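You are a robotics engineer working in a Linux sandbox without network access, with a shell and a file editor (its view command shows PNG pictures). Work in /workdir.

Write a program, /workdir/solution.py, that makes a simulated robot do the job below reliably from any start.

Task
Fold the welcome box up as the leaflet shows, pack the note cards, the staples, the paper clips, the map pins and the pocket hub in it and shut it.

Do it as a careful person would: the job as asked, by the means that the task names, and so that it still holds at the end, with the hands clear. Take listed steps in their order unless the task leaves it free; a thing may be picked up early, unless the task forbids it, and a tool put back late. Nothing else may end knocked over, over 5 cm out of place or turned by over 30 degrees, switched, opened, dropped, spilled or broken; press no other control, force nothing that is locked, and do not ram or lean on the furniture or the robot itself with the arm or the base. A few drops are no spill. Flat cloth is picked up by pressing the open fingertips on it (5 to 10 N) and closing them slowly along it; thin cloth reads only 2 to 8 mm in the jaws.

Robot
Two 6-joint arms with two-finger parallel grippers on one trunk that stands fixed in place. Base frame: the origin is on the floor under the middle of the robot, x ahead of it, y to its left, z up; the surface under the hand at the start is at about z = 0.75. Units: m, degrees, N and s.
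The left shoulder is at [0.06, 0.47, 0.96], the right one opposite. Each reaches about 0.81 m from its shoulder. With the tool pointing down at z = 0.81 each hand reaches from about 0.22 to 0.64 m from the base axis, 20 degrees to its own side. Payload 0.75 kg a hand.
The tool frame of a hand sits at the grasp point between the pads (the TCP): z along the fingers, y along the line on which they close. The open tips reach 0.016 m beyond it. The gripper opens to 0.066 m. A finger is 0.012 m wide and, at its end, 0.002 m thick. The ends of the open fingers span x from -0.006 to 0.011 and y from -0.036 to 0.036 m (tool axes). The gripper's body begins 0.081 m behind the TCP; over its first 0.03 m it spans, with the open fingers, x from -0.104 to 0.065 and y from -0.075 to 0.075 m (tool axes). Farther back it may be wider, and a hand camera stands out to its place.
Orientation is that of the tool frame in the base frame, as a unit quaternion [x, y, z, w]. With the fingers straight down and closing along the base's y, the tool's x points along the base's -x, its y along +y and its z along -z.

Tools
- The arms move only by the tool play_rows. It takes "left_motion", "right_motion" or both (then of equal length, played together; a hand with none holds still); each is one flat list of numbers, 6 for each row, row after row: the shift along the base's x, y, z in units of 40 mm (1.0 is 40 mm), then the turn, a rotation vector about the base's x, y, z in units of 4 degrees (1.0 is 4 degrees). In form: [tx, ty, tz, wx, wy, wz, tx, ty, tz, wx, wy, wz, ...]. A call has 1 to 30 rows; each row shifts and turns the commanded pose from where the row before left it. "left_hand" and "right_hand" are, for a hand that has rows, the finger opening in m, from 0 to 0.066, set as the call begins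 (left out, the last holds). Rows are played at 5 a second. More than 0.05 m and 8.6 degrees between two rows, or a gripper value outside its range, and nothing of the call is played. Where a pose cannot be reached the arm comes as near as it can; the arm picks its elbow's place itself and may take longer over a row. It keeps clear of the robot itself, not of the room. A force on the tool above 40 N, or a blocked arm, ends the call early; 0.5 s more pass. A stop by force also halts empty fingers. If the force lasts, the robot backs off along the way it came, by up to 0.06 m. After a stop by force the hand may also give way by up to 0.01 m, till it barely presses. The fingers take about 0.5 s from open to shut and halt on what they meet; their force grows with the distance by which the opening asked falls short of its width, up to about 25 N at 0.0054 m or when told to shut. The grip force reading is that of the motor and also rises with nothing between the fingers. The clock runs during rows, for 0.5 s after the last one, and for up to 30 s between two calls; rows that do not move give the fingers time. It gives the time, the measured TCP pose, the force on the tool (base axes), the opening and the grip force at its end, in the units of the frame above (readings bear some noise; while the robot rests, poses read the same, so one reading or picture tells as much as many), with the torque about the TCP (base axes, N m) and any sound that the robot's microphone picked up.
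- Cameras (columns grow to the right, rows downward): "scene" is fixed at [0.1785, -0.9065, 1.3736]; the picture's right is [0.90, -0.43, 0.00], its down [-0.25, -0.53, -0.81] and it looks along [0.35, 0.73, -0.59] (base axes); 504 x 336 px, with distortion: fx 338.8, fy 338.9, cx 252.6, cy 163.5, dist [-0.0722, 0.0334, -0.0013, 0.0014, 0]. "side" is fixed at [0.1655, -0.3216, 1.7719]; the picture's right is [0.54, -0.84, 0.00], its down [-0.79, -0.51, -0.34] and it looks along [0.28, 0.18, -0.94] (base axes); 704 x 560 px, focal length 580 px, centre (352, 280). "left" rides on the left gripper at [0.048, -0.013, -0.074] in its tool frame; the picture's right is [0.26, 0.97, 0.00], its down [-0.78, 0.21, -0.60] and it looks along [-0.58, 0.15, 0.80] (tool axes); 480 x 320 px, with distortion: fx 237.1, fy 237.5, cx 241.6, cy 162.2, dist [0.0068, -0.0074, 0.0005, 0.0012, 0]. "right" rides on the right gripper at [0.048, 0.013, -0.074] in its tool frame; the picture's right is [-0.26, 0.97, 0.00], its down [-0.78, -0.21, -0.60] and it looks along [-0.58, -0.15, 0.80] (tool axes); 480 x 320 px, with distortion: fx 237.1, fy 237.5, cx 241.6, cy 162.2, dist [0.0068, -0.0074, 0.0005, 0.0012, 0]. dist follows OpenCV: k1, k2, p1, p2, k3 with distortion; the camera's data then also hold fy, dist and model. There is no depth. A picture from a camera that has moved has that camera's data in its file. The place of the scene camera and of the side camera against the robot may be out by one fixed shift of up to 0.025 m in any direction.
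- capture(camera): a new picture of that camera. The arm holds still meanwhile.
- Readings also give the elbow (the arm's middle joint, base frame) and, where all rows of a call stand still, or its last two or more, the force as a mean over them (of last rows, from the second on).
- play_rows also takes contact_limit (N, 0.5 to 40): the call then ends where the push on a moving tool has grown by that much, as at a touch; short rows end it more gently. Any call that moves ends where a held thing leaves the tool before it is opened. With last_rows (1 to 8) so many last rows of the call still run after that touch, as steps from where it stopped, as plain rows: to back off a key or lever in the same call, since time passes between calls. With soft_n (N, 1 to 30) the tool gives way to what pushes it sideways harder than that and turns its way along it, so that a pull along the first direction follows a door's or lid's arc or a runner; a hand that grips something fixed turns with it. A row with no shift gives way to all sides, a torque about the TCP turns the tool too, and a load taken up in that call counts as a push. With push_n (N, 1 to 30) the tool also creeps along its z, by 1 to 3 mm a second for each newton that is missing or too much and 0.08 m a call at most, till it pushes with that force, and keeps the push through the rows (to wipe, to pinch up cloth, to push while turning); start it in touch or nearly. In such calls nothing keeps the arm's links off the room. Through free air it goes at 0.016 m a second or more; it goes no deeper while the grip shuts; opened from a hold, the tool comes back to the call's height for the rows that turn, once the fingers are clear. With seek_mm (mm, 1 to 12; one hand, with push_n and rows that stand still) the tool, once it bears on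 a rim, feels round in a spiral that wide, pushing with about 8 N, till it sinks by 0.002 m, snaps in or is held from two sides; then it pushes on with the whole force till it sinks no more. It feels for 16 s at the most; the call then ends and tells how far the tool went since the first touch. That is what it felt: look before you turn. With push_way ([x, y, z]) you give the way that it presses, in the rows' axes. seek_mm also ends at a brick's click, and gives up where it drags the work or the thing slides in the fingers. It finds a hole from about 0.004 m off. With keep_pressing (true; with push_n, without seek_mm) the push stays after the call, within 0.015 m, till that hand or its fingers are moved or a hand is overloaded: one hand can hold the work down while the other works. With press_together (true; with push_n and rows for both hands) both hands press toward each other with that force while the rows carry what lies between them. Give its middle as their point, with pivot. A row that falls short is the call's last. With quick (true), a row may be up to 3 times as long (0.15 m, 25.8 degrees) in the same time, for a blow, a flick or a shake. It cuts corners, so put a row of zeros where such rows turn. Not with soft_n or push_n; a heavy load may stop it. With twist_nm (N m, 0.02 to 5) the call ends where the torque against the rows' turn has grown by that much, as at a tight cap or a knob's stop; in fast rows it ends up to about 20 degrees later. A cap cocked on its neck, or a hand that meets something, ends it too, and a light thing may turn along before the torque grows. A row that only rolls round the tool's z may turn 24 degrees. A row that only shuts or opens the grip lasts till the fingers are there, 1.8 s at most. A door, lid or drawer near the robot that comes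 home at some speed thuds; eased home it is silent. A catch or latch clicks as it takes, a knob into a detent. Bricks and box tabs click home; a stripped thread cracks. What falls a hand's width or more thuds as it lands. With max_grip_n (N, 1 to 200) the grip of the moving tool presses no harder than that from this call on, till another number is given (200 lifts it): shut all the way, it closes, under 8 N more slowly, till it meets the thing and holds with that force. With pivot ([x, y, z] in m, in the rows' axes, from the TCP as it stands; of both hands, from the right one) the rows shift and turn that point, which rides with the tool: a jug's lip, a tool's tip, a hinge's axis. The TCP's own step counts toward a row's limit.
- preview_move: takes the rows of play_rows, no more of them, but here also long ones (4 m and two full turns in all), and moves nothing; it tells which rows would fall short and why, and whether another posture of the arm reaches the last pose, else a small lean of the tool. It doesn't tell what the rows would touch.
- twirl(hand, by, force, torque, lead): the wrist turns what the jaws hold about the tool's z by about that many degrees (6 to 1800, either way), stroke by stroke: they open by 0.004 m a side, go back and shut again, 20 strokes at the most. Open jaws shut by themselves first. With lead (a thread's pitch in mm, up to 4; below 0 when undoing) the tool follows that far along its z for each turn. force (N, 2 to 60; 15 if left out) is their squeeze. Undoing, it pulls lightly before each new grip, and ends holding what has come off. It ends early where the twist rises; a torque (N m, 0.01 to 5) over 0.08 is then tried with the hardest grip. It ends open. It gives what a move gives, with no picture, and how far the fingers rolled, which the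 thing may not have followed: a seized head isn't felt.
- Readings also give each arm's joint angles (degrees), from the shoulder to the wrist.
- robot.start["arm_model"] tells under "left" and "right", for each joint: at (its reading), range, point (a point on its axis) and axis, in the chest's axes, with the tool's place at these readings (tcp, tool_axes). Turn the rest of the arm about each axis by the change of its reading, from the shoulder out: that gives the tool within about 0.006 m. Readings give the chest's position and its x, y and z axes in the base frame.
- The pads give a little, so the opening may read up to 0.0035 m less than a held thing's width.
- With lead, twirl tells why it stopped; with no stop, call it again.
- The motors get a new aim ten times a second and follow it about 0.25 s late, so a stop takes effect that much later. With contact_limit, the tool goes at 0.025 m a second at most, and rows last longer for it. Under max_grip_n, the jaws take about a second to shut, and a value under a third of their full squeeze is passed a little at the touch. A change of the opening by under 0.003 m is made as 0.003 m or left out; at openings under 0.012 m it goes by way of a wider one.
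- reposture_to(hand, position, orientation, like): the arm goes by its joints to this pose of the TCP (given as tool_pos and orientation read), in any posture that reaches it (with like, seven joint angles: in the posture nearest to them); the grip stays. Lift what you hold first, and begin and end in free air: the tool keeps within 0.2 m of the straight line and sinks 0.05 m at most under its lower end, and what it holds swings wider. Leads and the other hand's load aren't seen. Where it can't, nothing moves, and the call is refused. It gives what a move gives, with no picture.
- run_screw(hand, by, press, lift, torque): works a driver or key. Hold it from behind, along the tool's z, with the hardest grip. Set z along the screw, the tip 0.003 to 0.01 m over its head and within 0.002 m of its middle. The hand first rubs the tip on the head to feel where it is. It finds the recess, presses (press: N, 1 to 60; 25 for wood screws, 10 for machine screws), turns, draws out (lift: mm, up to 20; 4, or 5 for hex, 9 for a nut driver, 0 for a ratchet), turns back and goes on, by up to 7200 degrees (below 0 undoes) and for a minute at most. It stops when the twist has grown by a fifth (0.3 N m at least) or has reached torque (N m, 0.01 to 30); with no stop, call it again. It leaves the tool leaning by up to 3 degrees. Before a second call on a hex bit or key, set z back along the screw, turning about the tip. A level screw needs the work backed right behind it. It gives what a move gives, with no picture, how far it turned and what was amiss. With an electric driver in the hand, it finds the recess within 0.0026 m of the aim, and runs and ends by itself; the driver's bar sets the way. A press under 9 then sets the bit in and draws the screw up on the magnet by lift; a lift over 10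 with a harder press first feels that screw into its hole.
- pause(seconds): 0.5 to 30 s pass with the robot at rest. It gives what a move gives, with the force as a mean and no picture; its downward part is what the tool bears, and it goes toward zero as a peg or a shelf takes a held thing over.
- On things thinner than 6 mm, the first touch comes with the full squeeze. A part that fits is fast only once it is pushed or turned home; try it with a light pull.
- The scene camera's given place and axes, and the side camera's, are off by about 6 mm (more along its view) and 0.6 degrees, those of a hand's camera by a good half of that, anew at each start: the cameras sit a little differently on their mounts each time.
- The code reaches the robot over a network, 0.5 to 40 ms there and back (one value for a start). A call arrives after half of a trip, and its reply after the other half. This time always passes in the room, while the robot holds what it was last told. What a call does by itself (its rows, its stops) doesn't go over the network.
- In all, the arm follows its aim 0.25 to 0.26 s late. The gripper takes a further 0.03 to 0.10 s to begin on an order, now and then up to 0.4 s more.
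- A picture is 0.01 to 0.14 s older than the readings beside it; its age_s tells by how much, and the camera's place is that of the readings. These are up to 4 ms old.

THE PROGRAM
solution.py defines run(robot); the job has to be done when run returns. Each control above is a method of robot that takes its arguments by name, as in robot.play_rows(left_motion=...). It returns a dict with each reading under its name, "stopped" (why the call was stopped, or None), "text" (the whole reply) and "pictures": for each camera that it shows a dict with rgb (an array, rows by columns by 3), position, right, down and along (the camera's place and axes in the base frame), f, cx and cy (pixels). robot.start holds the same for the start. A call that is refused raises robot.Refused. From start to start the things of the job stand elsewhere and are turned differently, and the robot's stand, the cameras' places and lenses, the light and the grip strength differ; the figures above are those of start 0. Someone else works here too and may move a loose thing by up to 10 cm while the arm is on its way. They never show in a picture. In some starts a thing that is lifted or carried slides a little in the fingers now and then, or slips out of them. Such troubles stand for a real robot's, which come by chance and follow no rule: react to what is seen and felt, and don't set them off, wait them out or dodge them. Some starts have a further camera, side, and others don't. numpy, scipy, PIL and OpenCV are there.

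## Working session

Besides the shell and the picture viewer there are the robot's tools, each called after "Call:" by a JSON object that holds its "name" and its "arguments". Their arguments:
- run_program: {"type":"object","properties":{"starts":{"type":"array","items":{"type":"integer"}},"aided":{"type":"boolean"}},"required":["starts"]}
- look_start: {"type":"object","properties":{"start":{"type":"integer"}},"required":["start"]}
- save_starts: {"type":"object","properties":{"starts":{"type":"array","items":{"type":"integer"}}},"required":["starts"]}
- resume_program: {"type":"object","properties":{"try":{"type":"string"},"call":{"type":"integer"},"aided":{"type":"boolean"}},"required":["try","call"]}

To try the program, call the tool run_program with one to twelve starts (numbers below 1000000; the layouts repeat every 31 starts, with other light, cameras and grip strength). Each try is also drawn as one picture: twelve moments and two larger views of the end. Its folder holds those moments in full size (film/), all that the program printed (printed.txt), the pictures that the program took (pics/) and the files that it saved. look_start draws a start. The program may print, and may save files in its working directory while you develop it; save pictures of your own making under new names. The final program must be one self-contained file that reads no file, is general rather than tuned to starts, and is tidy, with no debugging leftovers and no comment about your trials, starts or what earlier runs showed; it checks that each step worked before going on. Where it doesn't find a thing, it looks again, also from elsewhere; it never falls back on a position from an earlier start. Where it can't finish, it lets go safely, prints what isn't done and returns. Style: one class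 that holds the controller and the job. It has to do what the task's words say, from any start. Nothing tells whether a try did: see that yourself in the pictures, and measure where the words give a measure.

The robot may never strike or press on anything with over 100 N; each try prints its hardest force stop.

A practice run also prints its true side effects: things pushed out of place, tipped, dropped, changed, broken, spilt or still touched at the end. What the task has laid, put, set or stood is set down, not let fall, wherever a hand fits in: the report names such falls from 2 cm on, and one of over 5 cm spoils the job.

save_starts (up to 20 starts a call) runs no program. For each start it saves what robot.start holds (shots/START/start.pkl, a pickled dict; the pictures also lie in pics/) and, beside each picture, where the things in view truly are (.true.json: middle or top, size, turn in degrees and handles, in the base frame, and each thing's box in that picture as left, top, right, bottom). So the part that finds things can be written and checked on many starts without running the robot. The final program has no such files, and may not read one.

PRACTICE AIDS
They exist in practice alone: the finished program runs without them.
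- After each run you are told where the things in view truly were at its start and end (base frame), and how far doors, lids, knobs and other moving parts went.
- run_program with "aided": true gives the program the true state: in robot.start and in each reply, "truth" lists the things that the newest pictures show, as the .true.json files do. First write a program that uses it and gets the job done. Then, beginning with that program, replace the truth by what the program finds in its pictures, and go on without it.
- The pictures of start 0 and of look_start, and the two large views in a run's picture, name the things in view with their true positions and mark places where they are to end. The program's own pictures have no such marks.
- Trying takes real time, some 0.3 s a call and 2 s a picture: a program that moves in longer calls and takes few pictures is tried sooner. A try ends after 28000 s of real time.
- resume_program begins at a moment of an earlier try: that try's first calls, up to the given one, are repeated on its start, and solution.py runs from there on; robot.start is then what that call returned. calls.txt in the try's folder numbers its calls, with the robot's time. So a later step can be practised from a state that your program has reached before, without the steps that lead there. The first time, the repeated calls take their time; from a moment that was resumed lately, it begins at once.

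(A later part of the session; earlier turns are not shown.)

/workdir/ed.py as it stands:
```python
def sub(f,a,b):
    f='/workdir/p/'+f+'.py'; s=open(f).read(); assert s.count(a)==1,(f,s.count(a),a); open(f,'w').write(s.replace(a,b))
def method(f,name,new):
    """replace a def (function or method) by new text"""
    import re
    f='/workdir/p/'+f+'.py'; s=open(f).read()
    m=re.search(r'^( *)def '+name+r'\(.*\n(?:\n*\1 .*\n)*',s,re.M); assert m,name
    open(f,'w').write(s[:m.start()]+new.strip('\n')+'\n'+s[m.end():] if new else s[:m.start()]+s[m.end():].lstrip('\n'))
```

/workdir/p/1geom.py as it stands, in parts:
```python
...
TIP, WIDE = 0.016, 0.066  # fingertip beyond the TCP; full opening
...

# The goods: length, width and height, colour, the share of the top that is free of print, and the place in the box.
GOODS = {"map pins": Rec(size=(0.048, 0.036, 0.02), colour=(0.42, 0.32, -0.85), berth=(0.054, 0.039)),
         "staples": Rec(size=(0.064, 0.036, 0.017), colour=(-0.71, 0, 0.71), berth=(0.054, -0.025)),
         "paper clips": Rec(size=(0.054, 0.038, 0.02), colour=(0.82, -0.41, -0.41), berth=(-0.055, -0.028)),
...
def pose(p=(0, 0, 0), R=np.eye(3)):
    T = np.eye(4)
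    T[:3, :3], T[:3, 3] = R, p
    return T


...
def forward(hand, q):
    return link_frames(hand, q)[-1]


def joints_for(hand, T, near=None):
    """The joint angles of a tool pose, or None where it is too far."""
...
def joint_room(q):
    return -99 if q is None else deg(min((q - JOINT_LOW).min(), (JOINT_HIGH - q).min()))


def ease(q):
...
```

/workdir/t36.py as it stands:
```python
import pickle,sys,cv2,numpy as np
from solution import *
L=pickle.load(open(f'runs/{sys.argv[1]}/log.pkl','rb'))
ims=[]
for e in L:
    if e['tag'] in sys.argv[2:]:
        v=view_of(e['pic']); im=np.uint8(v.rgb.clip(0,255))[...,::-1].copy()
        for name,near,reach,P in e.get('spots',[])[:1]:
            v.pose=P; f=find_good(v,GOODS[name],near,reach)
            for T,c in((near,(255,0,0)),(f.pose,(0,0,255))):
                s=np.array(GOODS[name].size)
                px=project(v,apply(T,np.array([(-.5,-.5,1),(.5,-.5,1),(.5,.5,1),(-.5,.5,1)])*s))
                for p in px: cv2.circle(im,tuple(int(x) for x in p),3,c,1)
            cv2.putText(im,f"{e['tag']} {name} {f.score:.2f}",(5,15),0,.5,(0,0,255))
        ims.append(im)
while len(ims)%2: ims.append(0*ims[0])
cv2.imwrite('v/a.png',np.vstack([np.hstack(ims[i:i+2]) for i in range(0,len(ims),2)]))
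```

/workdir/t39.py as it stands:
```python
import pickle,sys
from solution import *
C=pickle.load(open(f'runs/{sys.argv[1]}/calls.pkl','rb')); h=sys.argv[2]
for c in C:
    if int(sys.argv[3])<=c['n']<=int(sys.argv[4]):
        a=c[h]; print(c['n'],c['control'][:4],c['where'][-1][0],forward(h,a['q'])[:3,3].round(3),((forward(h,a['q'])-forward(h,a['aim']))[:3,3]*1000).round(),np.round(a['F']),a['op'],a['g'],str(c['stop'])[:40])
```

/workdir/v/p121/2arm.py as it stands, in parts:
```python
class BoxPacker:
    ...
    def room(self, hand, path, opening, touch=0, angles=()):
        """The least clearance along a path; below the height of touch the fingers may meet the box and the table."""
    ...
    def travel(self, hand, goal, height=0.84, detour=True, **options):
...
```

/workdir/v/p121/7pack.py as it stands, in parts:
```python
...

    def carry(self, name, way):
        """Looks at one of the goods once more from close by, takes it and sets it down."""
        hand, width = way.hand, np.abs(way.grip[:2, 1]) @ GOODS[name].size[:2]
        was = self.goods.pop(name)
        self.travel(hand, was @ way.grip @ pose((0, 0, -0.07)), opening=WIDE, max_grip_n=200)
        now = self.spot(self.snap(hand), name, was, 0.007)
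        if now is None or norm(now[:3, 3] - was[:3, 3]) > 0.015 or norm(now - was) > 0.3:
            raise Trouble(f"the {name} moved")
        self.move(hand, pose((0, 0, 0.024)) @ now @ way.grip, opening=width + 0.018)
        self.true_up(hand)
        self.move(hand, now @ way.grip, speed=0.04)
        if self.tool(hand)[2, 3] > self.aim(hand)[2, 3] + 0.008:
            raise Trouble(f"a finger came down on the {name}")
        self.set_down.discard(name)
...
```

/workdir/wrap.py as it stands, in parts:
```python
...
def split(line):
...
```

```bash
cd /workdir && ./oo 121 | sed -e 's/.*lf:[0-9,]* //' | cut -c1-420; grep -n "STOP" -B6 -A3 runs/121_start139/out.txt | cut -c1-200
```

```text
[869  staples didn't come to lie in the box pack/pack] [lid 90 0.99 0.3] [END @ 0.382 -0.075 190 rs=92 bw=87 ls=92 rbe=90 llw=95 l=91 lbe=90 rlw=93 clicks 2] [real 2032 cpu 127 sim 2066.1 calls 1004] unsure 4
[lid 90 0.97 0.29] [END @ 0.423 -0.021 195 fw=89 wt=92 iw=88 lfe=90 rs=92 bw=87 lf=88 rlw=97 rbe=90 clicks 2] [real 1966 cpu 116 sim 1962.4 calls 978] unsure 0
[lid 88 0.99 0.3] [END @ 0.395 0.001 184 rfe=90 fw=89 wt=93 iw=86 rbe=90 bw=87 lfe=90 lf=90 clicks 2] [real 1882 cpu 115 sim 1822.8 calls 908] unsure 1
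[972  paper clips slipped pack/pack/carry] [1041  pocket hub slipped pack/pack/carry] [lid 92 0.99 0.31] [END @ 0.322 -0.022 180 fw=89 wt=91 iw=88 bw=88 rbe=91 lf=87 l=93 lbe=91 clicks 2] [real 2214 cpu 146 sim 2241.4 calls 1113] unsure 8
[lid 92 0.99 0.31] [END @ 0.368 -0.059 180 rs=92 rbe=90 bw=87 rlw=96 ls=92 l=92 llw=93 lbe=90 clicks 2] [real 2049 cpu 136 sim 2079.2 calls 1001] unsure 4
[lid 89 0.99 0.3] [END @ 0.384 -0.052 184 wt=92 fw=89 rs=92 rbe=90 rlw=95 bw=87 l=91 lbe=90 clicks 2] [real 2058 cpu 127 sim 2091.1 calls 1021] unsure 0
[928  left arm can't follow its path pack/pack/carry/move] [lid 91 0.99 0.3] [END @ 0.376 -0.061 190 rs=92 rbe=90 wt=91 bw=87 rlw=95 l=92 llw=94 lbe=90 clicks 2] [real 2116 cpu 129 sim 2148.2 calls 1045] unsure 1
[807  left arm doesn't reach that far pack/pack/carry/travel] [824  left arm doesn't reach that far pack/pack/carry/travel] [894 TROUBLE a finger came down on the note cards pack/pack/carry] [lid 92 0.99 0.31] [END @ 0.352 -0.112 174 ls=92 bw=87 lbe=91 wt=90 rs=92 rlw=94 l=92 lf=87 llw=95 clicks 2] [real 2010 cpu 126 sim 2069.2 calls 994] unsure 7
[lid 93 0.97 0.3] [END @ 0.374 -0.073 183 rs=92 rbe=91 bw=87 l=93 llw=93 rlw=93 lbe=90 clicks 2] [real 1867 cpu 114 sim 1850.6 calls 897] unsure 0
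[847 TROUBLE a finger came down on the note cards pack/pack/carry] [lid 90 0.98 0.29] [END @ 0.412 0.019 175 rfe=90 fw=89 wt=90 iw=90 rbe=91 bw=87 lfe=90 lf=87 clicks 2] [real 1883 cpu 111 sim 1889.5 calls 932] unsure 1
[787  staples moved pack/pack/carry] [855  note cards moved pack/pack/carry] [869  note cards moved pack/pack/carry] [883  note cards moved pack/pack/carry] [897  note cards moved pack/pack/carry] [899 NOT DONE the note cards moved persist/pack/pack/carry] [END @ 0.311 -0.158 177 rs=92 rbe=91 bw=38 rlw=93 lf=59 llw=95 lbe=90 ls=92 clicks 2] [real 2090 cpu 320 sim 1974.0 calls 904] unsure 4
[lid 91 0.99 0.3] [END @ 0.368 -0.025 188 l=92 bw=87 rlw=92 lbe=90 rbe=90 lfe=90 fw=89 wt=91 iw=88 clicks 2] [real 1923 cpu 125 sim 1908.7 calls 931] unsure 1
21-175 look r  59 0.92 err -1.2 -0.6 -0.0 @ 0.407 -0.12 163 
22-191 gave
23-199 face r  54 0.77 err 0.6 0.3 0.2 rs-4 @ 0.42 -0.119 164  rs=27
24-201 look l  77 0.84 err -2.4 -1.7 -0.1 @ 0.42 -0.119 164 
25-right side hold 156 set 26.7 score -7
26-215 gave
27:217 STOP row 2 (right hand):  40 N 
28-225 look r  52 0.80 err 1.5 -0.3 0.1 rs-3 @ 0.423 -0.12 164  rs=54
29-right side hold 156 set 51.2 score -11
30-shift to [ 0.41  -0.117] 164
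31-234 look r  53 0.86 err -0.4 0.3 0.1 @ 0.411 -0.115 164  lfe=-19
32-257 look r  50 0.77 err 2.5 -0.8 0.2 rs-3 @ 0.414 -0.117 163  rs=72
33-right side hold 156 set 68.8 score -9
34-267 gave
35:268 STOP row 1 (right hand):  40 N 
36-269 gave
37-277 look r  44 0.65 err 0.7 0.6 0.3 @ 0.417 -0.118 162  rfe=-14 rs=84 rbe=-13
38-277 look r  44 0.65 err 0.7 0.6 0.3 @ 0.417 -0.118 162 
```

```bash
cd /workdir && python3 - <<'E'
from ed import *
sub('1geom','# The goods: length, width and height, colour, the share of the top that is free of print, and the place in the box.','# The goods: length, width and height, hue (the longer the vector, the more hues pass) and the place in the box.')
E
for s in 124 147 149 159 166; do echo == $s; sed -n '/MARK raising the back/,$p' runs/121_start$s/out.txt | grep -v " look " | cut -c1-110 | head -48; done
```

```text
== 124
MARK raising the back wall 834 t 1719.0
836 spot mp 0.78 0.1 0.6 -0.2 
838 spot mp 0.85 1.1 0.5 -0.2 
carry left -9 [-38.   0.]
842 spot mp 0.85 -1.0 -0.4 0.8 
853 spot mp 0.80 0.5 0.3 0.1 in [52. 44. 13.] 90 t0
MARK packing the map pins 853 t 1760.0
855 spot s 0.78 1.4 0.1 -0.2 
carry left -3 [18.  0.]
858 spot s 0.74 1.4 0.1 -0.2 
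869 spot s 0.77 0.9 14.9 1.0 in [ 53. -25.  11.] 90 t0
869 TROUBLE the staples didn't come to lie in the box pack/pack
876 spot s 0.78 1.1 0.9 0.0 in [ 53. -25.  11.] 90 t0
MARK packing the staples 876 t 1807.2
878 spot pc 0.81 1.3 1.0 -0.2 
shift to [ 0.374 -0.073] 194
carry left -5 [-18.   0.]
891 spot pc 0.82 1.3 0.0 -0.2 
902 spot pc 0.69 -0.4 1.1 0.0 in [-53. -30.  13.] 90 t0
MARK packing the paper clips 902 t 1861.1
904 spot nc 0.74 0.5 0.3 -0.2 
carry left -4 [29.  0.]
908 spot nc 0.68 0.5 0.3 -0.2 
919 spot nc 0.72 0.9 1.3 -0.0 in [-0.  8. 12.] 91 t0
MARK packing the note cards 919 t 1893.6
921 spot ph 0.91 -0.3 -1.5 -0.2 
shift to [ 0.33  -0.076] 201
carry left -5 [29.  0.]
935 spot ph 0.81 -2.3 -1.6 -0.2 
946 spot ph 0.88 0.4 2.6 0.0 in [-54.  36.  11.] 90 t0
MARK packing the pocket hub 946 t 1951.1
shift to [ 0.381 -0.075] 190
shut right -9
lid 90 0.99 0.3
MARK shutting the lid 1001 t 2057.1
END @ 0.382 -0.075 190  rs=92 bw=87 ls=92 rbe=90 llw=95 l=91 lbe=90 rlw=93 clicks 2
real 2032 cpu 127 sim 2066.1 calls 1004
== 147
MARK raising the back wall 862 t 1772.5
864 spot mp 0.81 2.9 0.4 -0.4 
866 spot mp 0.83 1.9 1.3 -0.4 
carry left -5 [-29.   0.]
870 spot mp 0.84 2.9 0.3 -0.4 
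881 spot mp 0.71 1.0 1.9 0.5 in [53. 37. 13.] 90 t0
MARK packing the map pins 881 t 1814.0
883 spot s 0.67 1.7 1.7 0.6 
carry left -2 [-10.   0.]
885 spot s 0.75 2.8 0.8 0.6 
896 spot s 0.72 0.6 0.2 -1.0 in [ 56. -24.  11.] 90 t0
MARK packing the staples 896 t 1842.5
898 spot pc 0.70 2.2 -0.0 0.6 
shift to [ 0.405 -0.054] 198
carry left -8 [18.  0.]
911 spot pc 0.76 3.2 0.1 0.6 
922 spot pc 0.68 0.4 0.9 -1.1 in [-52. -28.  13.] 90 t0
MARK packing the paper clips 922 t 1895.7
924 spot nc 0.61 2.4 0.4 0.6 
carry left -16 [-38.  -7.]
927 spot nc 0.57 2.6 -8.6 -0.4 
928 TROUBLE the left arm can't follow its path pack/pack/carry/move
935 spot nc 0.62 1.8 1.4 0.6 
shift to [ 0.425 -0.057] 198
carry left -14 [-38.  -7.]
949 spot nc 0.57 1.1 -0.7 -0.4 
960 spot nc 0.63 1.5 2.0 -0.4 in [-0.  6. 12.] 91 t0
MARK packing the note cards 960 t 1976.6
962 spot ph 0.82 0.1 0.5 0.6 
shift to [ 0.352 -0.061] 206
carry left -5 [-29.   0.]
976 spot ph 0.84 -0.9 0.4 -2.4 
987 spot ph 0.76 1.5 0.6 1.3 in [-53.  36.  11.] 92 t0
MARK packing the pocket hub 987 t 2032.0
shift to [ 0.374 -0.066] 189
shut right -9
lid 91 0.99 0.3
MARK shutting the lid 1042 t 2139.1
END @ 0.376 -0.061 190  rs=92 rbe=90 wt=91 bw=87 rlw=95 l=92 llw=94 lbe=90 clicks 2
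real 2116 cpu 129 sim 2148.2 calls 1045
== 149
MARK raising the back wall 802 t 1683.3
804 spot mp 0.63 1.1 0.2 -0.4 
806 spot mp 0.89 0.7 1.5 -0.4 
carry left -20 [-29.   0.]
807 TROUBLE the left arm doesn't reach that far pack/pack/carry/travel
811 spot mp 0.87 1.4 0.8 -0.4 
813 spot mp 0.88 0.2 2.7 -0.4 
shift to [ 0.333 -0.115] 177
carry left -14 [29. -0.]
824 TROUBLE the left arm doesn't reach that far pack/pack/carry/travel
828 spot mp 0.62 0.9 -0.1 -0.4 
830 spot mp 0.89 0.5 1.3 -0.4 
carry left -14 [-29.   0.]
834 spot mp 0.85 0.5 1.3 -0.4 
845 spot mp 0.73 0.1 2.4 -2.5 in [55. 41. 13.] 90 t0
MARK packing the map pins 845 t 1774.5
847 spot s 0.73 -0.3 1.8 -0.4 
carry left -2 [18.  0.]
849 spot s 0.72 -0.8 1.0 -0.4 
860 spot s 0.76 -0.6 1.7 -1.2 in [ 55. -25.  11.] 90 t0
MARK packing the staples 860 t 1802.7
862 spot pc 0.75 -0.5 3.0 -0.4 
shift to [ 0.331 -0.112] 200
carry left -3 [18.  0.]
875 spot pc 0.77 -0.6 -0.2 -0.4 
886 spot pc 0.77 -1.4 1.9 1.0 in [-51. -28.  13.] 89 t0
MARK packing the paper clips 886 t 1853.8
888 spot nc 0.74 0.8 2.9 -0.4 
carry right -12 [38. -7.]
892 spot nc 0.61 9.1 -5.3 -1.4 
894 TROUBLE a finger came down on the note cards pack/pack/carry
901 spot nc 0.70 0.7 1.0 -0.4 
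carry right -7 [38.  0.]
905 spot nc 0.59 -0.6 0.5 -0.4 
918 spot nc 0.58 2.3 -5.1 -1.1 in [-2.  9. 12.] 90 t0
MARK packing the note cards 918 t 1918.6
920 spot ph 0.91 0.4 0.3 0.6 
carry left -13 [38.  0.]
925 spot ph 0.77 -3.6 1.2 -0.4 
936 spot ph 0.84 -0.9 3.6 -1.0 in [-56.  43.  11.] 91 t0
MARK packing the pocket hub 936 t 1957.4
shift to [ 0.347 -0.108] 174
shut right -9
lid 92 0.99 0.31
MARK shutting the lid 991 t 2060.8
END @ 0.352 -0.112 174  ls=92 bw=87 lbe=91 wt=90 rs=92 rlw=94 l=92 lf=87 llw=95 clicks 2
real 2010 cpu 126 sim 2069.2 calls 994
== 159
MARK raising the back wall 790 t 1624.0
792 spot mp 0.33 False 
794 spot mp 0.49 False 
796 spot mp 0.87 2.2 -1.2 0.5 
carry left -2 [-29.   0.]
800 spot mp 0.86 2.2 -1.2 0.5 
811 spot mp 0.78 0.6 0.3 0.9 in [54. 37. 13.] 89 t0
MARK packing the map pins 811 t 1665.4
813 spot s 0.77 2.2 -0.2 -0.5 
carry left -1 [0. 0.]
815 spot s 0.83 2.2 -0.2 0.5 
826 spot s 0.68 2.6 1.4 3.7 in [ 54. -20.  21.] 89 t18
MARK packing the staples 826 t 1693.1
828 spot pc 0.78 1.6 -0.2 0.5 
carry left -4 [18.  0.]
830 spot pc 0.78 3.0 0.2 0.5 
841 spot pc 0.74 1.0 1.0 -0.4 in [-51. -25.  13.] 89 t0
MARK packing the paper clips 841 t 1722.3
843 spot nc 0.80 1.3 0.3 0.5 
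carry left -3 [-18.   0.]
845 spot nc 0.78 2.6 0.7 0.5 
847 TROUBLE a finger came down on the note cards pack/pack/carry
854 spot nc 0.78 2.4 0.3 0.5 
856 spot nc 0.79 2.7 -1.1 0.5 
carry left -3 [-18.   0.]
858 spot nc 0.76 2.4 0.3 0.5 
869 spot nc 0.63 1.5 0.7 0.6 in [-0. 11. 12.] 90 t0
MARK packing the note cards 869 t 1768.5
871 spot ph 0.84 5.1 -1.3 0.5 
carry left -7 [29.  9.]
875 spot ph 0.86 0.9 1.3 0.5 
886 spot ph 0.99 1.1 -0.7 0.7 in [-55.  42.  11.] 89 t0
MARK packing the pocket hub 886 t 1802.2
shut right -8
lid 90 0.98 0.29
MARK shutting the lid 929 t 1879.3
END @ 0.412 0.019 175  rfe=90 fw=89 wt=90 iw=90 rbe=91 bw=87 lfe=90 lf=87 clicks 2
real 1883 cpu 111 sim 1889.5 calls 932
== 166
MARK raising the back wall 777 t 1604.5
779 spot mp 0.83 -1.8 0.5 -0.3 
781 spot mp 0.85 -2.2 -0.4 -0.3 
carry left -12 [-38.   0.]
784 spot mp 0.82 -3.1 -0.0 -1.3 
796 spot mp 0.76 0.5 -1.8 0.6 in [54. 40. 13.] 89 t0
MARK packing the map pins 796 t 1646.1
798 spot s 0.78 -1.8 -0.2 -0.3 
carry left -2 [18.  0.]
800 spot s 0.72 -3.1 -0.8 -0.3 
811 spot s 0.66 3.9 -3.4 0.7 in [ 56. -23.  11.] 90 t0
MARK packing the staples 811 t 1675.2
813 spot pc 0.79 -1.9 -0.6 -0.3 
shift to [ 0.397 -0.029] 173
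carry left -8 [18.  9.]
826 spot pc 0.74 -2.2 -1.6 -0.3 
837 spot pc 0.72 -0.7 -1.1 0.3 in [-51. -27.  13.] 90 t0
MARK packing the paper clips 837 t 1731.9
839 spot nc 0.80 -2.2 -0.5 -0.3 
carry left -3 [29. -0.]
843 spot nc 0.76 -1.2 -0.6 -0.3 
854 spot nc 0.62 0.1 -0.1 0.3 in [-0. 10. 12.] 90 t0
MARK packing the note cards 854 t 1762.2
856 spot ph 0.54 False 
858 spot ph 0.41 False 
860 spot ph 0.79 -3.8 1.2 1.7 
shift to [ 0.356 -0.034] 188
carry left -7 [38.  0.]
873 spot ph 0.88 -2.3 -1.2 0.7 
884 spot ph 0.85 -1.2 0.2 -0.2 in [-56.  37.  11.] 90 t0
MARK packing the pocket hub 884 t 1823.5
shut right -10
lid 91 0.99 0.3
MARK shutting the lid 928 t 1899.8
END @ 0.368 -0.025 188  l=92 bw=87 rlw=92 lbe=90 rbe=90 lfe=90 fw=89 wt=91 iw=88 clicks 2
real 1923 cpu 125 sim 1908.7 calls 931
```

```bash
cd /workdir && python3 t36.py 121_start147 927 949 && cp v/a.png v/b1.png && python3 t36.py 121_start149 892 905 && cp v/a.png v/b2.png && python3 t36.py 121_start159 826 845 && python3 -c "
import cv2,numpy as np
cv2.imwrite('v/a.png',np.vstack([cv2.imread(f) for f in ('v/b1.png','v/b2.png','v/a.png')]))"; python3 t39.py 121_start159 left 815 827 | cut -c1-200;  python3 t39.py 121_start159 left 844 849 | cut -c1-200
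```

```text
815 capt snap [0.56  0.252 0.844] [-0. -3.  0.] [-6.  2.  0.] 0.066 0.0 None
816 play carry [0.56  0.255 0.798] [-1.  0. -0.] [ 1. -1.  1.] 0.054 0.0 None
817 play carry [0.56  0.255 0.773] [-0.  0. -1.] [0. 0. 1.] 0.054 0.0 None
818 play carry [0.559 0.257 0.771] [-1.  2. -3.] [ 0. -1.  5.] 0.0353 6.7 None
819 play await_jaws [0.559 0.257 0.771] [-1.  2. -3.] [1. 0. 5.] 0.0353 6.9 None
820 play carry [0.561 0.256 0.809] [0. 1. 0.] [-0. -0. -3.] 0.0352 6.8 None
821 play carry [0.36  0.037 0.798] [-2. -1. -0.] [1. 0. 1.] 0.0352 6.8 None
822 play carry [0.362 0.035 0.777] [-0. -3.  5.] [-1.  1.  7.] 0.0353 6.7 None
823 play carry [0.363 0.034 0.777] [ 1. -4.  5.] [ 2. -2. -0.] 0.0413 0.0 None
824 play carry [0.361 0.036 0.839] [-1. -2.  2.] [-1. -1. -2.] 0.0413 0.0 None
825 play travel [0.385 0.013 0.961] [ 1.  2. -4.] [-3.  5. -2.] 0.066 0.1 None
826 capt snap [0.385 0.013 0.961] [ 1.  2. -4.] [-3.  5. -2.] 0.066 0.1 None
827 play travel [0.569 0.298 1.013] [0. 2. 5.] [ 8. -3.  2.] 0.066 0.1 None
844 play travel [0.518 0.35  0.84 ] [ 1. -1. -1.] [1. 0. 1.] 0.066 0.1 None
845 capt snap [0.518 0.35  0.84 ] [ 1. -1. -1.] [1. 0. 1.] 0.066 0.1 None
846 play carry [0.508 0.332 0.798] [ 0. -0.  0.] [1. 1. 1.] 0.066 0.1 None
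847 play carry [0.511 0.331 0.787] [ 4. -2. 13.] [-4.  3. 18.] 0.0651 0.0 None
848 play back_off [0.512 0.33  0.787] [ 4. -2. 13.] [-6.  3. 19.] 0.0654 0.0 None
849 play back_off [0.515 0.346 0.821] [-1.  0. -0.] [ 1. -0. -2.] 0.066 0.1 None
```

View /workdir/v/a.png

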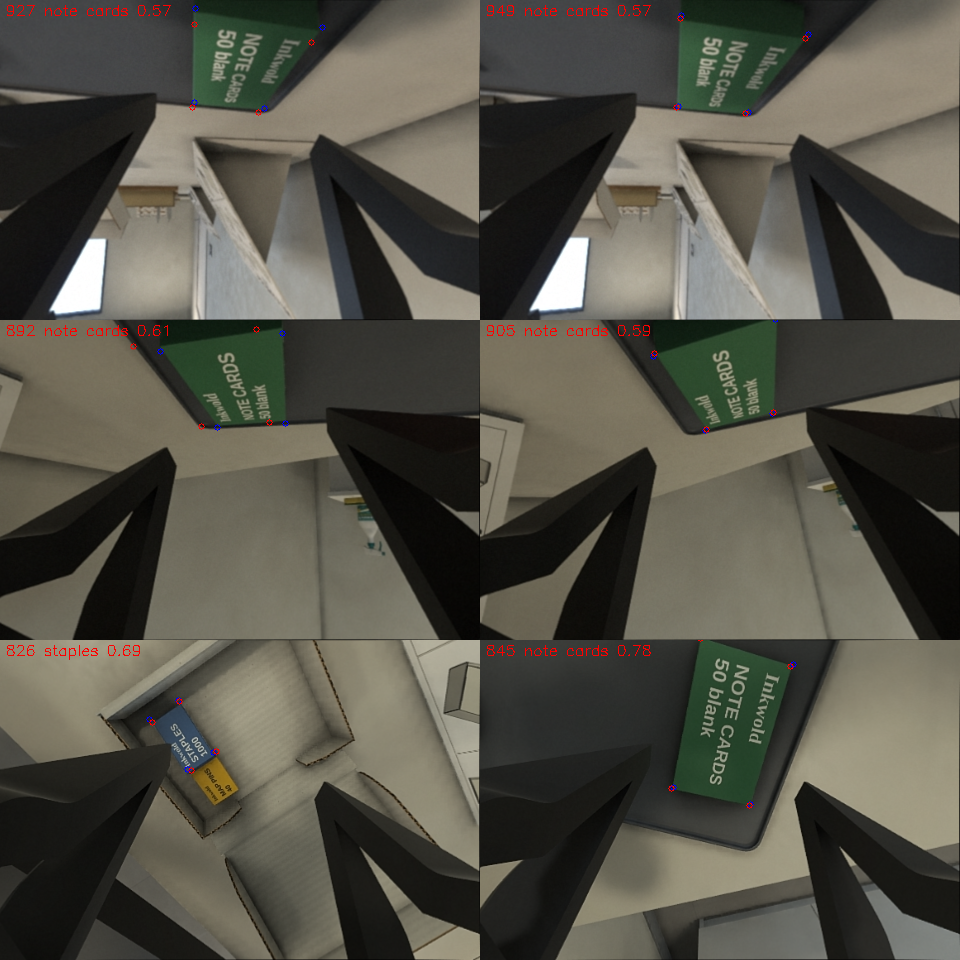

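```bash
cd /workdir; diff -r p v/p121 | grep -c '^<'; grep -h " in \[" runs/1[12][189]_*/out.txt | python3 -c "
import sys,re,numpy as np
R={}
for l in sys.stdin:
    m=re.search(r'spot (\w+) .* in \[(.*)\] (-?\d+) t(\d+)',l)
    R.setdefault(m[1],[]).append([float(x) for x in m[2].split()]+[int(m[4])])
np.set_printoptions(precision=1,suppress=True)
for k,r in R.items(): print(k,len(r),np.percentile(r,(0,10,50,90,100),axis=0).T.round(1).tolist())
"; grep -n "def travel" -A42 p/2arm.py; grep -n "def best" -A30 p/2arm.py; grep -n "^def ease" -A8 p/1geom.py
```

```text
8
mp 35 [[50.0, 52.0, 54.0, 55.0, 57.0], [35.0, 37.0, 40.0, 42.6, 44.0], [13.0, 13.0, 13.0, 13.0, 13.0], [0.0, 0.0, 0.0, 0.0, 0.0]]
s 36 [[53.0, 53.0, 55.0, 56.5, 58.0], [-28.0, -26.0, -24.0, -21.0, -19.0], [11.0, 11.0, 11.0, 11.0, 21.0], [0.0, 0.0, 0.0, 0.0, 19.0]]
pc 35 [[-57.0, -55.0, -53.0, -51.0, -51.0], [-35.0, -31.0, -27.0, -25.0, -23.0], [13.0, 13.0, 13.0, 13.0, 13.0], [0.0, 0.0, 0.0, 0.0, 0.0]]
nc 34 [[-4.0, -1.7, -0.0, 2.0, 3.0], [3.0, 6.0, 9.0, 11.7, 13.0], [12.0, 12.0, 12.0, 12.0, 12.0], [0.0, 0.0, 0.0, 0.0, 0.0]]
ph 33 [[-60.0, -58.0, -55.0, -54.0, -53.0], [33.0, 35.0, 37.0, 41.8, 43.0], [11.0, 11.0, 11.0, 11.0, 11.0], [0.0, 0.0, 0.0, 0.0, 0.0]]
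210:    def travel(self, hand, goal, height=0.84, detour=True, **options):
211-        """Goes over everything to a pose; if need be, the other arm and then this one are parked first."""
212-        opening, q = options.get("opening", self.arm[hand].opening), joints_for(hand, goal)
213-        if q is None:
214-            raise Trouble(f"the {hand} arm doesn't reach that far")
215-        for gap in (0.05, 0.2):
216-            self.make_room(hand, np.linspace(self.arm[hand].q, q, 6).tolist(), gap)
217-            if route := next(filter(None, (self.route(hand, goal, height + more, opening) for more in (0, 0.04, 0.08, 0.14, 0.2))), None):
218-                break
219-        else:
220-            if not detour:
221-                raise Trouble(f"the {hand} arm finds no way")
222-            self.park(hand)
223-            return self.travel(hand, goal, height, False, **options)
224-        up, over, down = route
225-        self.play(hand, up + over[1:-1] + down[:1], **options)
226-        self.true_up(hand)
227-        if np.abs(down[-1] - down[0]).max() > 1e-3:
228-            self.play(hand, down)
229-            self.true_up(hand)
230-
231-    def park(self, hand):
232-        goal = leaning(hand, SHOULDER[hand] * (1, 0.9, 1) + (0.27, 0, 0), 10)
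233-        if norm(goal - self.aim(hand)) > 0.02:
234-            self.travel(hand, goal, 0.9, False)
235-
236-    def make_room(self, hand, path, gap=0.05):
237-        """Parks the other arm if it is idle and near this path."""
238-        other = self.arm[OTHER[hand]]
239-        if self.apart(hand, path[1:], WIDE) < gap and not other.force.any() and not other.busy:
240-            self.arm[hand].busy = True
241-            try:
242-                self.park(OTHER[hand])
243-            finally:
244-                self.arm[hand].busy = False
245-
246-    def rated(self, ways, pose_of, steps, opening, touch, angles, spread):
247-        """The ways that their arms follow with ease and room, best first, down to a spread of scores."""
248-        for way in ways:
249-            way.score = -way.cost
250-            for step in (steps[-1], steps[0], steps[len(steps) // 2]):
251-                if way.score > self.bar:
252-                    way.score = min(way.score, ease(joints_for(way.hand, pose_of(way, *step))) - way.cost)
267:    def best(self, ways, pose_of, steps, opening, holds=(), moves=(), touch=np.inf):
268-        """The best way or None; with holds, also the one for the other hand while panels move to these angles."""
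269-        ways = self.rated(ways, pose_of, steps, opening, touch, dict.fromkeys(moves, np.nan), 8 if holds else 0)
270-        if not ways or not holds:
271-            return ways[0] if ways else None
272-        holds = self.rated([hold for hold in holds if any(way.hand != hold.hand for way in ways)], self.over,
273-                           [[0.006], [0]], 0.02, holds[0].down[2, 3] + 0.002, moves, 12)
274-        found, bar = None, self.bar
275-        for way, hold in product(ways, holds):
276-            score = min(way.score, hold.score)
277-            if hold.hand != way.hand and score > bar:
278-                score += tightness(cKDTree(hold.cloud).query(way.cloud, distance_upper_bound=0.05)[0].min() - 0.04)
279-                if score > bar:
280-                    found, bar = Rec(**vars(way) | dict(hold=hold, score=score)), score
281-        return found
282-
283-    def press(self, hand, newtons):
284-        """Bears down with the fingertips, which are in touch; the aim counts from where they really rest."""
285-        arm = self.arm[hand]
286-        self.stay(hand, 2, force=(0, 0, -0.5 * newtons))
287-        arm.lag = self.joints(hand) - arm.q
288-        self.stay(hand, 2, force=(0, 0, -newtons))
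289-
290-    def catch_up(self, hand):
291-        """Makes up for most of what a loaded arm trails its aim, unless it pushes hard already."""
292-        arm = self.arm[hand]
293-        if norm(self.reading[hand + "_ft_force"]) < 20:
294-            arm.lag = arm.lag + 0.6 * np.clip(arm.q - self.joints(hand), -rad(2), rad(2))
207:def ease(q):
208-    """Scores a posture: zero where it is well clear of the joints' limits and of a straight wrist or elbow."""
209-    if q is None:
210-        return -np.inf
211-    elbow, roll, wrist = deg(q[2:5])
212-    return (min(0, joint_room(q) - 15) + 0.3 * min(0, elbow - 55) + min(0, 95 - abs(roll))
213-            + 0.5 * min(0, wrist - 20) + 3 * min(0, wrist - 13) - 0.5 * abs(q[5]))
214-
215-
```

```bash
cd /workdir && python3 - <<'E'
from ed import *
sub('1geom','berth=(0.054, 0.039)','berth=(0.054, 0.0405)')
sub('1geom','berth=(0.054, -0.025)','berth=(0.054, -0.0265)')
sub('7pack','''        self.travel(hand, was @ way.grip @ pose((0, 0, -0.07)), opening=WIDE, max_grip_n=200)
''','''        stands = [was @ way.grip @ pose((aside, 0, -0.07)) for aside in (0.016, 0)]
        stands = [T for T in stands if ease(joints_for(hand, T)) > -25] + [way.poses[0]]
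        self.travel(hand, stands[0], opening=WIDE, max_grip_n=200)
''')
E
sed -n 252,266p p/2arm.py; grep -n "def route" -A22 p/2arm.py; grep -n "def hand_points" -A22 p/1geom.py
```

```text
                    way.score = min(way.score, ease(joints_for(way.hand, pose_of(way, *step))) - way.cost)
        found, bar = [], self.bar
        for way in sorted(ways, key=lambda way: -way.score):
            if way.score <= bar:
                break
            way.poses = [pose_of(way, *step) for step in steps]
            way.path = joint_path(way.hand, in_rows(way.poses[0], way.poses, 0.2, 40))
            if way.path:
                way.score = min(map(ease, way.path)) - way.cost - 0.5 * np.abs(np.diff(way.path, axis=0)).sum()
                way.score += tightness(self.room(way.hand, way.path, opening, touch, angles)) if way.score > bar else 0
                if way.score > bar:
                    way.cloud, bar = self.cloud(way.hand, way.path, opening), max(bar, way.score - spread)
                    found.append(way)
        return sorted(found, key=lambda way: -way.score)

187:    def route(self, hand, goal, height, opening):
188-        """Joint angles up to a height, over, and down to the goal; None where something is in the way."""
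189-        def raised(T):
190-            return pose((0, 0, max(0, height - T[2, 3]))) @ T
191-
192-        start = self.aim(hand)
193-        up = joint_path(hand, in_rows(start, [raised(start)], 0.15, 30), self.arm[hand].q) or [self.arm[hand].q]
194-        approaches = (joint_path(hand, in_rows(goal, [goal, T], 0.12, 30)) for T in (raised(goal), goal @ pose((0, 0, -0.06)), goal))
195-        down = next(filter(None, approaches), None)
196-        if down is None:
197-            return None
198-        change = down[-1] - up[-1]
199-        n = 1 + int(max(deg(np.abs(change[[0, 3, 4, 5]]).sum() + abs(change[1] + change[2])) / 7.5,
200-                        deg(np.abs(change[:3]).max()) / 3.5))
201-        over = [up[-1] + change * i / n for i in range(n + 1)]
202-        lifted = [joints_for(hand, raised(forward(hand, q)), q) for q in over]
203-        if all(joint_room(q) > 2 and q[4] > rad(7) for q in lifted):
204-            over = lifted
205-        least = min(0, self.room(hand, up[-1:], opening), self.room(hand, down[-1:], opening))
206-        near = min(0.04, self.apart(hand, [up[0], down[0]], opening)) - 0.012
207-        if self.room(hand, over, opening) >= least - 1e-4 and all(self.apart(hand, part, opening) > near for part in (up, over, over[1:], down)):
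208-            return up, over, down[::-1]
209-
251:def hand_points(opening):
252-    """Points on the fingers, and points on the rest of the hand, in the tool frame."""
253-    fingers = [(0.0025 + sx * (0.0055 + 0.33 * min(d, 0.068)), sy * (opening / 2 + y), TIP - d)
254-               for d in (0, 0.012, 0.024, 0.036, 0.05, 0.07, 0.09) for sx in (-1, 0, 1) for sy in (-1, 1)
255-               for y in (0.1 * d, min(0.0017 + 0.45 * d, 0.017 + 0.14 * d))]
256-    body = [(x, y, z) for x in (-0.024, 0.028) for y in np.linspace(-0.072, 0.072, 7) for z in (-0.075, -0.11)]
257-    body += [(x, y, z) for y in (-0.025, 0.025) for x, z in (
258-        (0.065, -0.078), (0.06, -0.105), (-0.07, -0.1), (-0.095, -0.09), (-0.115, -0.085), (-0.125, -0.12),
259-        (-0.095, -0.15), (-0.06, -0.17), (0.035, -0.14), (0.035, -0.17), (0.03, -0.21), (-0.03, -0.21))]
260-    return np.array(fingers), np.array(body)
261-
262-
263-def arm_points(hand, q, opening):
264-    """Points on the fingers, and points on the rest of the hand and the forearm, in the room."""
265-    frames = link_frames(hand, q)
266-    fingers, body = (apply(frames[5], points) for points in hand_points(round(opening, 3)))
267-    forearm = [(x, y, z) for z in (0, 0.06, 0.12, 0.18, 0.24, 0.29) for x, y in ((0.03, 0), (-0.02, 0.04), (-0.02, -0.04))]
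268-    return fingers, np.vstack([body, apply(frames[2], forearm)])
269-
270-
271-# ---------------------------------------------------------------------- the model of the box
272-
273-def both_sides(half):
```

```bash
cd /workdir && grep -n "^def tightness" -A4 p/1geom.py; grep -n "def room" -A22 p/2arm.py; grep -n "^def joints_for" -A28 p/1geom.py; grep -n "self.bar" p/*.py | cut -c1-160; cat m1.py; cat mm
```

```text
216:def tightness(room):
217-    """Scores a clearance: zero where it is ample."""
218-    return 2000 * min(0, room - 0.005) if room > -0.004 else -np.inf
219-
220-
151:    def room(self, hand, path, opening, touch=0, angles=()):
152-        """The least clearance along a path; below the height of touch the fingers may meet the box and the table."""
153-        parts = [arm_points(hand, q, opening) for q in path[::max(1, len(path) // 10)] + path[-1:]]
154-        fingers, body = (np.vstack(part) for part in zip(*parts))
155-        whole = np.vstack([fingers, body])
156-        loose = np.vstack([fingers[fingers[:, 2] > touch], body])
157-        gaps = [self.furniture_room(whole), loose[:, 2].min() - TABLE - 0.002,
158-                np.maximum(self.table_room(fingers) - 0.005, 3 * (fingers[:, 2] - TABLE - 0.006)).min()]
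159-        if self.place is not None:
160-            for name, frame in panel_frames(self.place, self.angle | dict(angles)).items():
161-                gaps.append(outside(apply(inverse(frame), loose), *PANELS[name].extent).min() - 0.005)
162-        return np.nanmin(gaps)
163-
164-    def apart(self, hand, path, opening):
165-        """How near a path comes to the other arm."""
166-        other = self.arm[OTHER[hand]]
167-        return cKDTree(self.cloud(OTHER[hand], [other.q], other.opening)).query(self.cloud(hand, path, opening))[0].min()
168-
169-    @staticmethod
170-    def cloud(hand, path, opening):
171-        return np.vstack([np.vstack(arm_points(hand, q, opening)) for q in path[::max(1, len(path) // 6)] + path[-1:]])
172-
173-    def furniture_room(self, points, under=0):
184:def joints_for(hand, T, near=None):
185-    """The joint angles of a tool pose, or None where it is too far."""
186-    wrist = T[:3, 3] - 0.1998 * T[:3, 2] - SHOULDER[hand]
187-    upper, fore, crook = np.hypot(0.05955, 0.3), 0.3, np.arctan2(0.05955, 0.3)
188-    c = (wrist @ wrist - upper ** 2 - fore ** 2) / (2 * upper * fore)
189-    if abs(c) > 0.985:
190-        return None
191-    bend = np.arccos(c)
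192-    q1 = np.arctan2(wrist[1], wrist[0])
193-    q2 = np.arctan2(norm(wrist[:2]), wrist[2]) - np.arctan2(fore * np.sin(bend), upper + fore * c) - crook
194-    M = (rot_z(q1) @ rot_y(q2 + bend + crook)).T @ T[:3, :3]
195-    q = np.array([q1, q2, bend + crook, np.arctan2(M[1, 2], M[0, 2]), np.arccos(np.clip(M[2, 2], -1, 1)),
196-                  np.arctan2(M[2, 1], -M[2, 0])])
197-    if near is None:
198-        return q
199-    both = (q, q + [0, 0, 0, np.pi, -2 * q[4], np.pi])
200-    return min((near + wrap(x - near) for x in both), key=lambda x: np.abs(x - near).sum())
201-
202-
203-def joint_room(q):
204-    return -99 if q is None else deg(min((q - JOINT_LOW).min(), (JOINT_HIGH - q).min()))
205-
206-
207-def ease(q):
208-    """Scores a posture: zero where it is well clear of the joints' limits and of a straight wrist or elbow."""
209-    if q is None:
210-        return -np.inf
211-    elbow, roll, wrist = deg(q[2:5])
212-    return (min(0, joint_room(q) - 15) + 0.3 * min(0, elbow - 55) + min(0, 95 - abs(roll))
p/2arm.py:14:        self.bar = POOR  # the score that a way has to beat
p/2arm.py:251:                if way.score > self.bar:
p/2arm.py:253:        found, bar = [], self.bar
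p/2arm.py:274:        found, bar = None, self.bar
p/4job.py:51:            self.place, self.bar = place, max(POOR, best + cost - 4)
p/4job.py:53:            self.place, self.bar = here, POOR
from mock import *
import copy
Mock.survey=lambda s:None
Mock.measure_lid=lambda s:[s.peer(h,apply(s.place,(0,0,0.05)),0.3,SHOULDER[h]) for h in SHOULDER] and 90
def p(s,*a):
    if a[0]=='TROUBLE': s.out.append('/'.join(f.name for f in traceback.extract_tb(a[1].__traceback__)[1:])); save(s,'F'); raise a[1]
    if a[0]=='NOT DONE': s.out.append('FAIL '+str(a[1])[:25])
def save(s,k): pickle.dump({a:v for a,v in s.__dict__.items() if a not in('robot','reading') and not callable(v)},open(f'v/st{s.out[0].split(":")[0]}{k}.pkl','wb'))
def load(n,k):
    m=Mock(n); m.__dict__.update(pickle.load(open(f'v/st{n}{k}.pkl','rb'))); m.out=m.out[:1]; return m
def mark(s,w): k=w.split()[2][:3].upper(); s.out.append('|'+k[0]); save(s,k)
Mock.p=p; Mock.mark=mark
if __name__=='__main__': main(lambda d:d.work())
#!/usr/bin/env python3
import re
for l in open('/workdir/v/mock.txt'):
    if l[0]!='N': print(l.strip() if 'FAIL' in l else ' '.join([l.split(':')[0],f"sh{l.count('>')}",*[f"{seg[0]}>{w}" for seg in l.split('|')[1:] for w in re.findall(r' ([lr]\d\d)',seg) if int(w[1:])>12],l.split()[-1]]),end=' ; ' if 'FAIL' not in l else '\n')
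```

```bash
cd /workdir && python3 - <<'E'
from ed import *
sub('7pack','''        stands = [was @ way.grip @ pose((aside, 0, -0.07)) for aside in (0.016, 0)]
        stands = [T for T in stands if ease(joints_for(hand, T)) > -25] + [way.poses[0]]
        self.travel(hand, stands[0], opening=WIDE, max_grip_n=200)
''','''        self.travel(hand, self.stand_off(way, was), opening=WIDE, max_grip_n=200)
''')
sub('7pack','''    def carry(self, name, way):
''','''    def stand_off(self, way, T):
        """The pose behind a grip from which the hand's camera sees most of the thing at this pose."""
        for aside, back in ((0.016, 0.07), (0, 0.07), (0, 0.055), (-0.01, 0.045)):
            q = joints_for(way.hand, T @ way.grip @ pose((aside, 0, -back)))
            if joint_room(q) > 2 and self.room(way.hand, [q], WIDE) > -0.004:
                return forward(way.hand, q)
        return way.poses[0]

    def carry(self, name, way):
''')
E
grep -n "^def forward" -A4 p/1geom.py; ./mk; grep -n "_spot\|spot" mock.py | head; grep -n "MARK" runs/121_start163/out.txt runs/121_start149/out.txt runs/121_start147/out.txt | tail -24; cat v/x*.py | head -40
```

```text
180:def forward(hand, q):
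181-    return link_frames(hand, q)[-1]
182-
183-
184-def joints_for(hand, T, near=None):
64:def _spot(s,view,name,near,reach):
68:Mock.spot=_spot; Mock.carry=_carry
runs/121_start149/out.txt:5:MARK surveyed 47 t 150.6
runs/121_start149/out.txt:6:MARK finding the blank 47 t 150.6
runs/121_start149/out.txt:35:MARK raising the sides 264 t 562.0
runs/121_start149/out.txt:55:MARK turning the ears in 378 t 833.0
runs/121_start149/out.txt:70:MARK locking the front wall 493 t 1066.8
runs/121_start149/out.txt:113:MARK raising the back wall 802 t 1683.3
runs/121_start149/out.txt:134:MARK packing the map pins 845 t 1774.5
runs/121_start149/out.txt:140:MARK packing the staples 860 t 1802.7
runs/121_start149/out.txt:148:MARK packing the paper clips 886 t 1853.8
runs/121_start149/out.txt:161:MARK packing the note cards 918 t 1918.6
runs/121_start149/out.txt:167:MARK packing the pocket hub 936 t 1957.4
runs/121_start149/out.txt:172:MARK shutting the lid 991 t 2060.8
runs/121_start147/out.txt:5:MARK surveyed 48 t 154.6
runs/121_start147/out.txt:6:MARK finding the blank 48 t 154.6
runs/121_start147/out.txt:37:MARK raising the sides 250 t 521.7
runs/121_start147/out.txt:52:MARK turning the ears in 347 t 765.9
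runs/121_start147/out.txt:72:MARK locking the front wall 492 t 1055.5
runs/121_start147/out.txt:117:MARK raising the back wall 862 t 1772.5
runs/121_start147/out.txt:125:MARK packing the map pins 881 t 1814.0
runs/121_start147/out.txt:131:MARK packing the staples 896 t 1842.5
runs/121_start147/out.txt:139:MARK packing the paper clips 922 t 1895.7
runs/121_start147/out.txt:152:MARK packing the note cards 960 t 1976.6
runs/121_start147/out.txt:160:MARK packing the pocket hub 987 t 2032.0
runs/121_start147/out.txt:165:MARK shutting the lid 1042 t 2139.1
STATE=None
def job(d):
    d.survey(); d.rescue=True
    todo=['left side','right side','wall top']
    for name in sorted(todo,key=lambda name: -getattr(d.pinch_way(name), "score", -99)):
        length = apply(inverse(PANELS[name].crease), np.c_[PANELS[name].outline, PANELS[name].outline[:, 0]])[:, 0].max()+0.047*(name=='wall top')
        try:
            way=d.arrange(lambda: d.pinch_way(name)); d.mark(name)
            d.stroke(way,0,length,68 if name=='wall top' else 159); d.angle[name]=25
            d.look(way.hand,name)
        except Trouble as t: d.p('TROUBLE',t); d.back_off()
STATE=None
def job(d): d.work(); d.cap('scene'); d.last={}; d.p('END',d.tr(),'clicks',d.clicks)
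```

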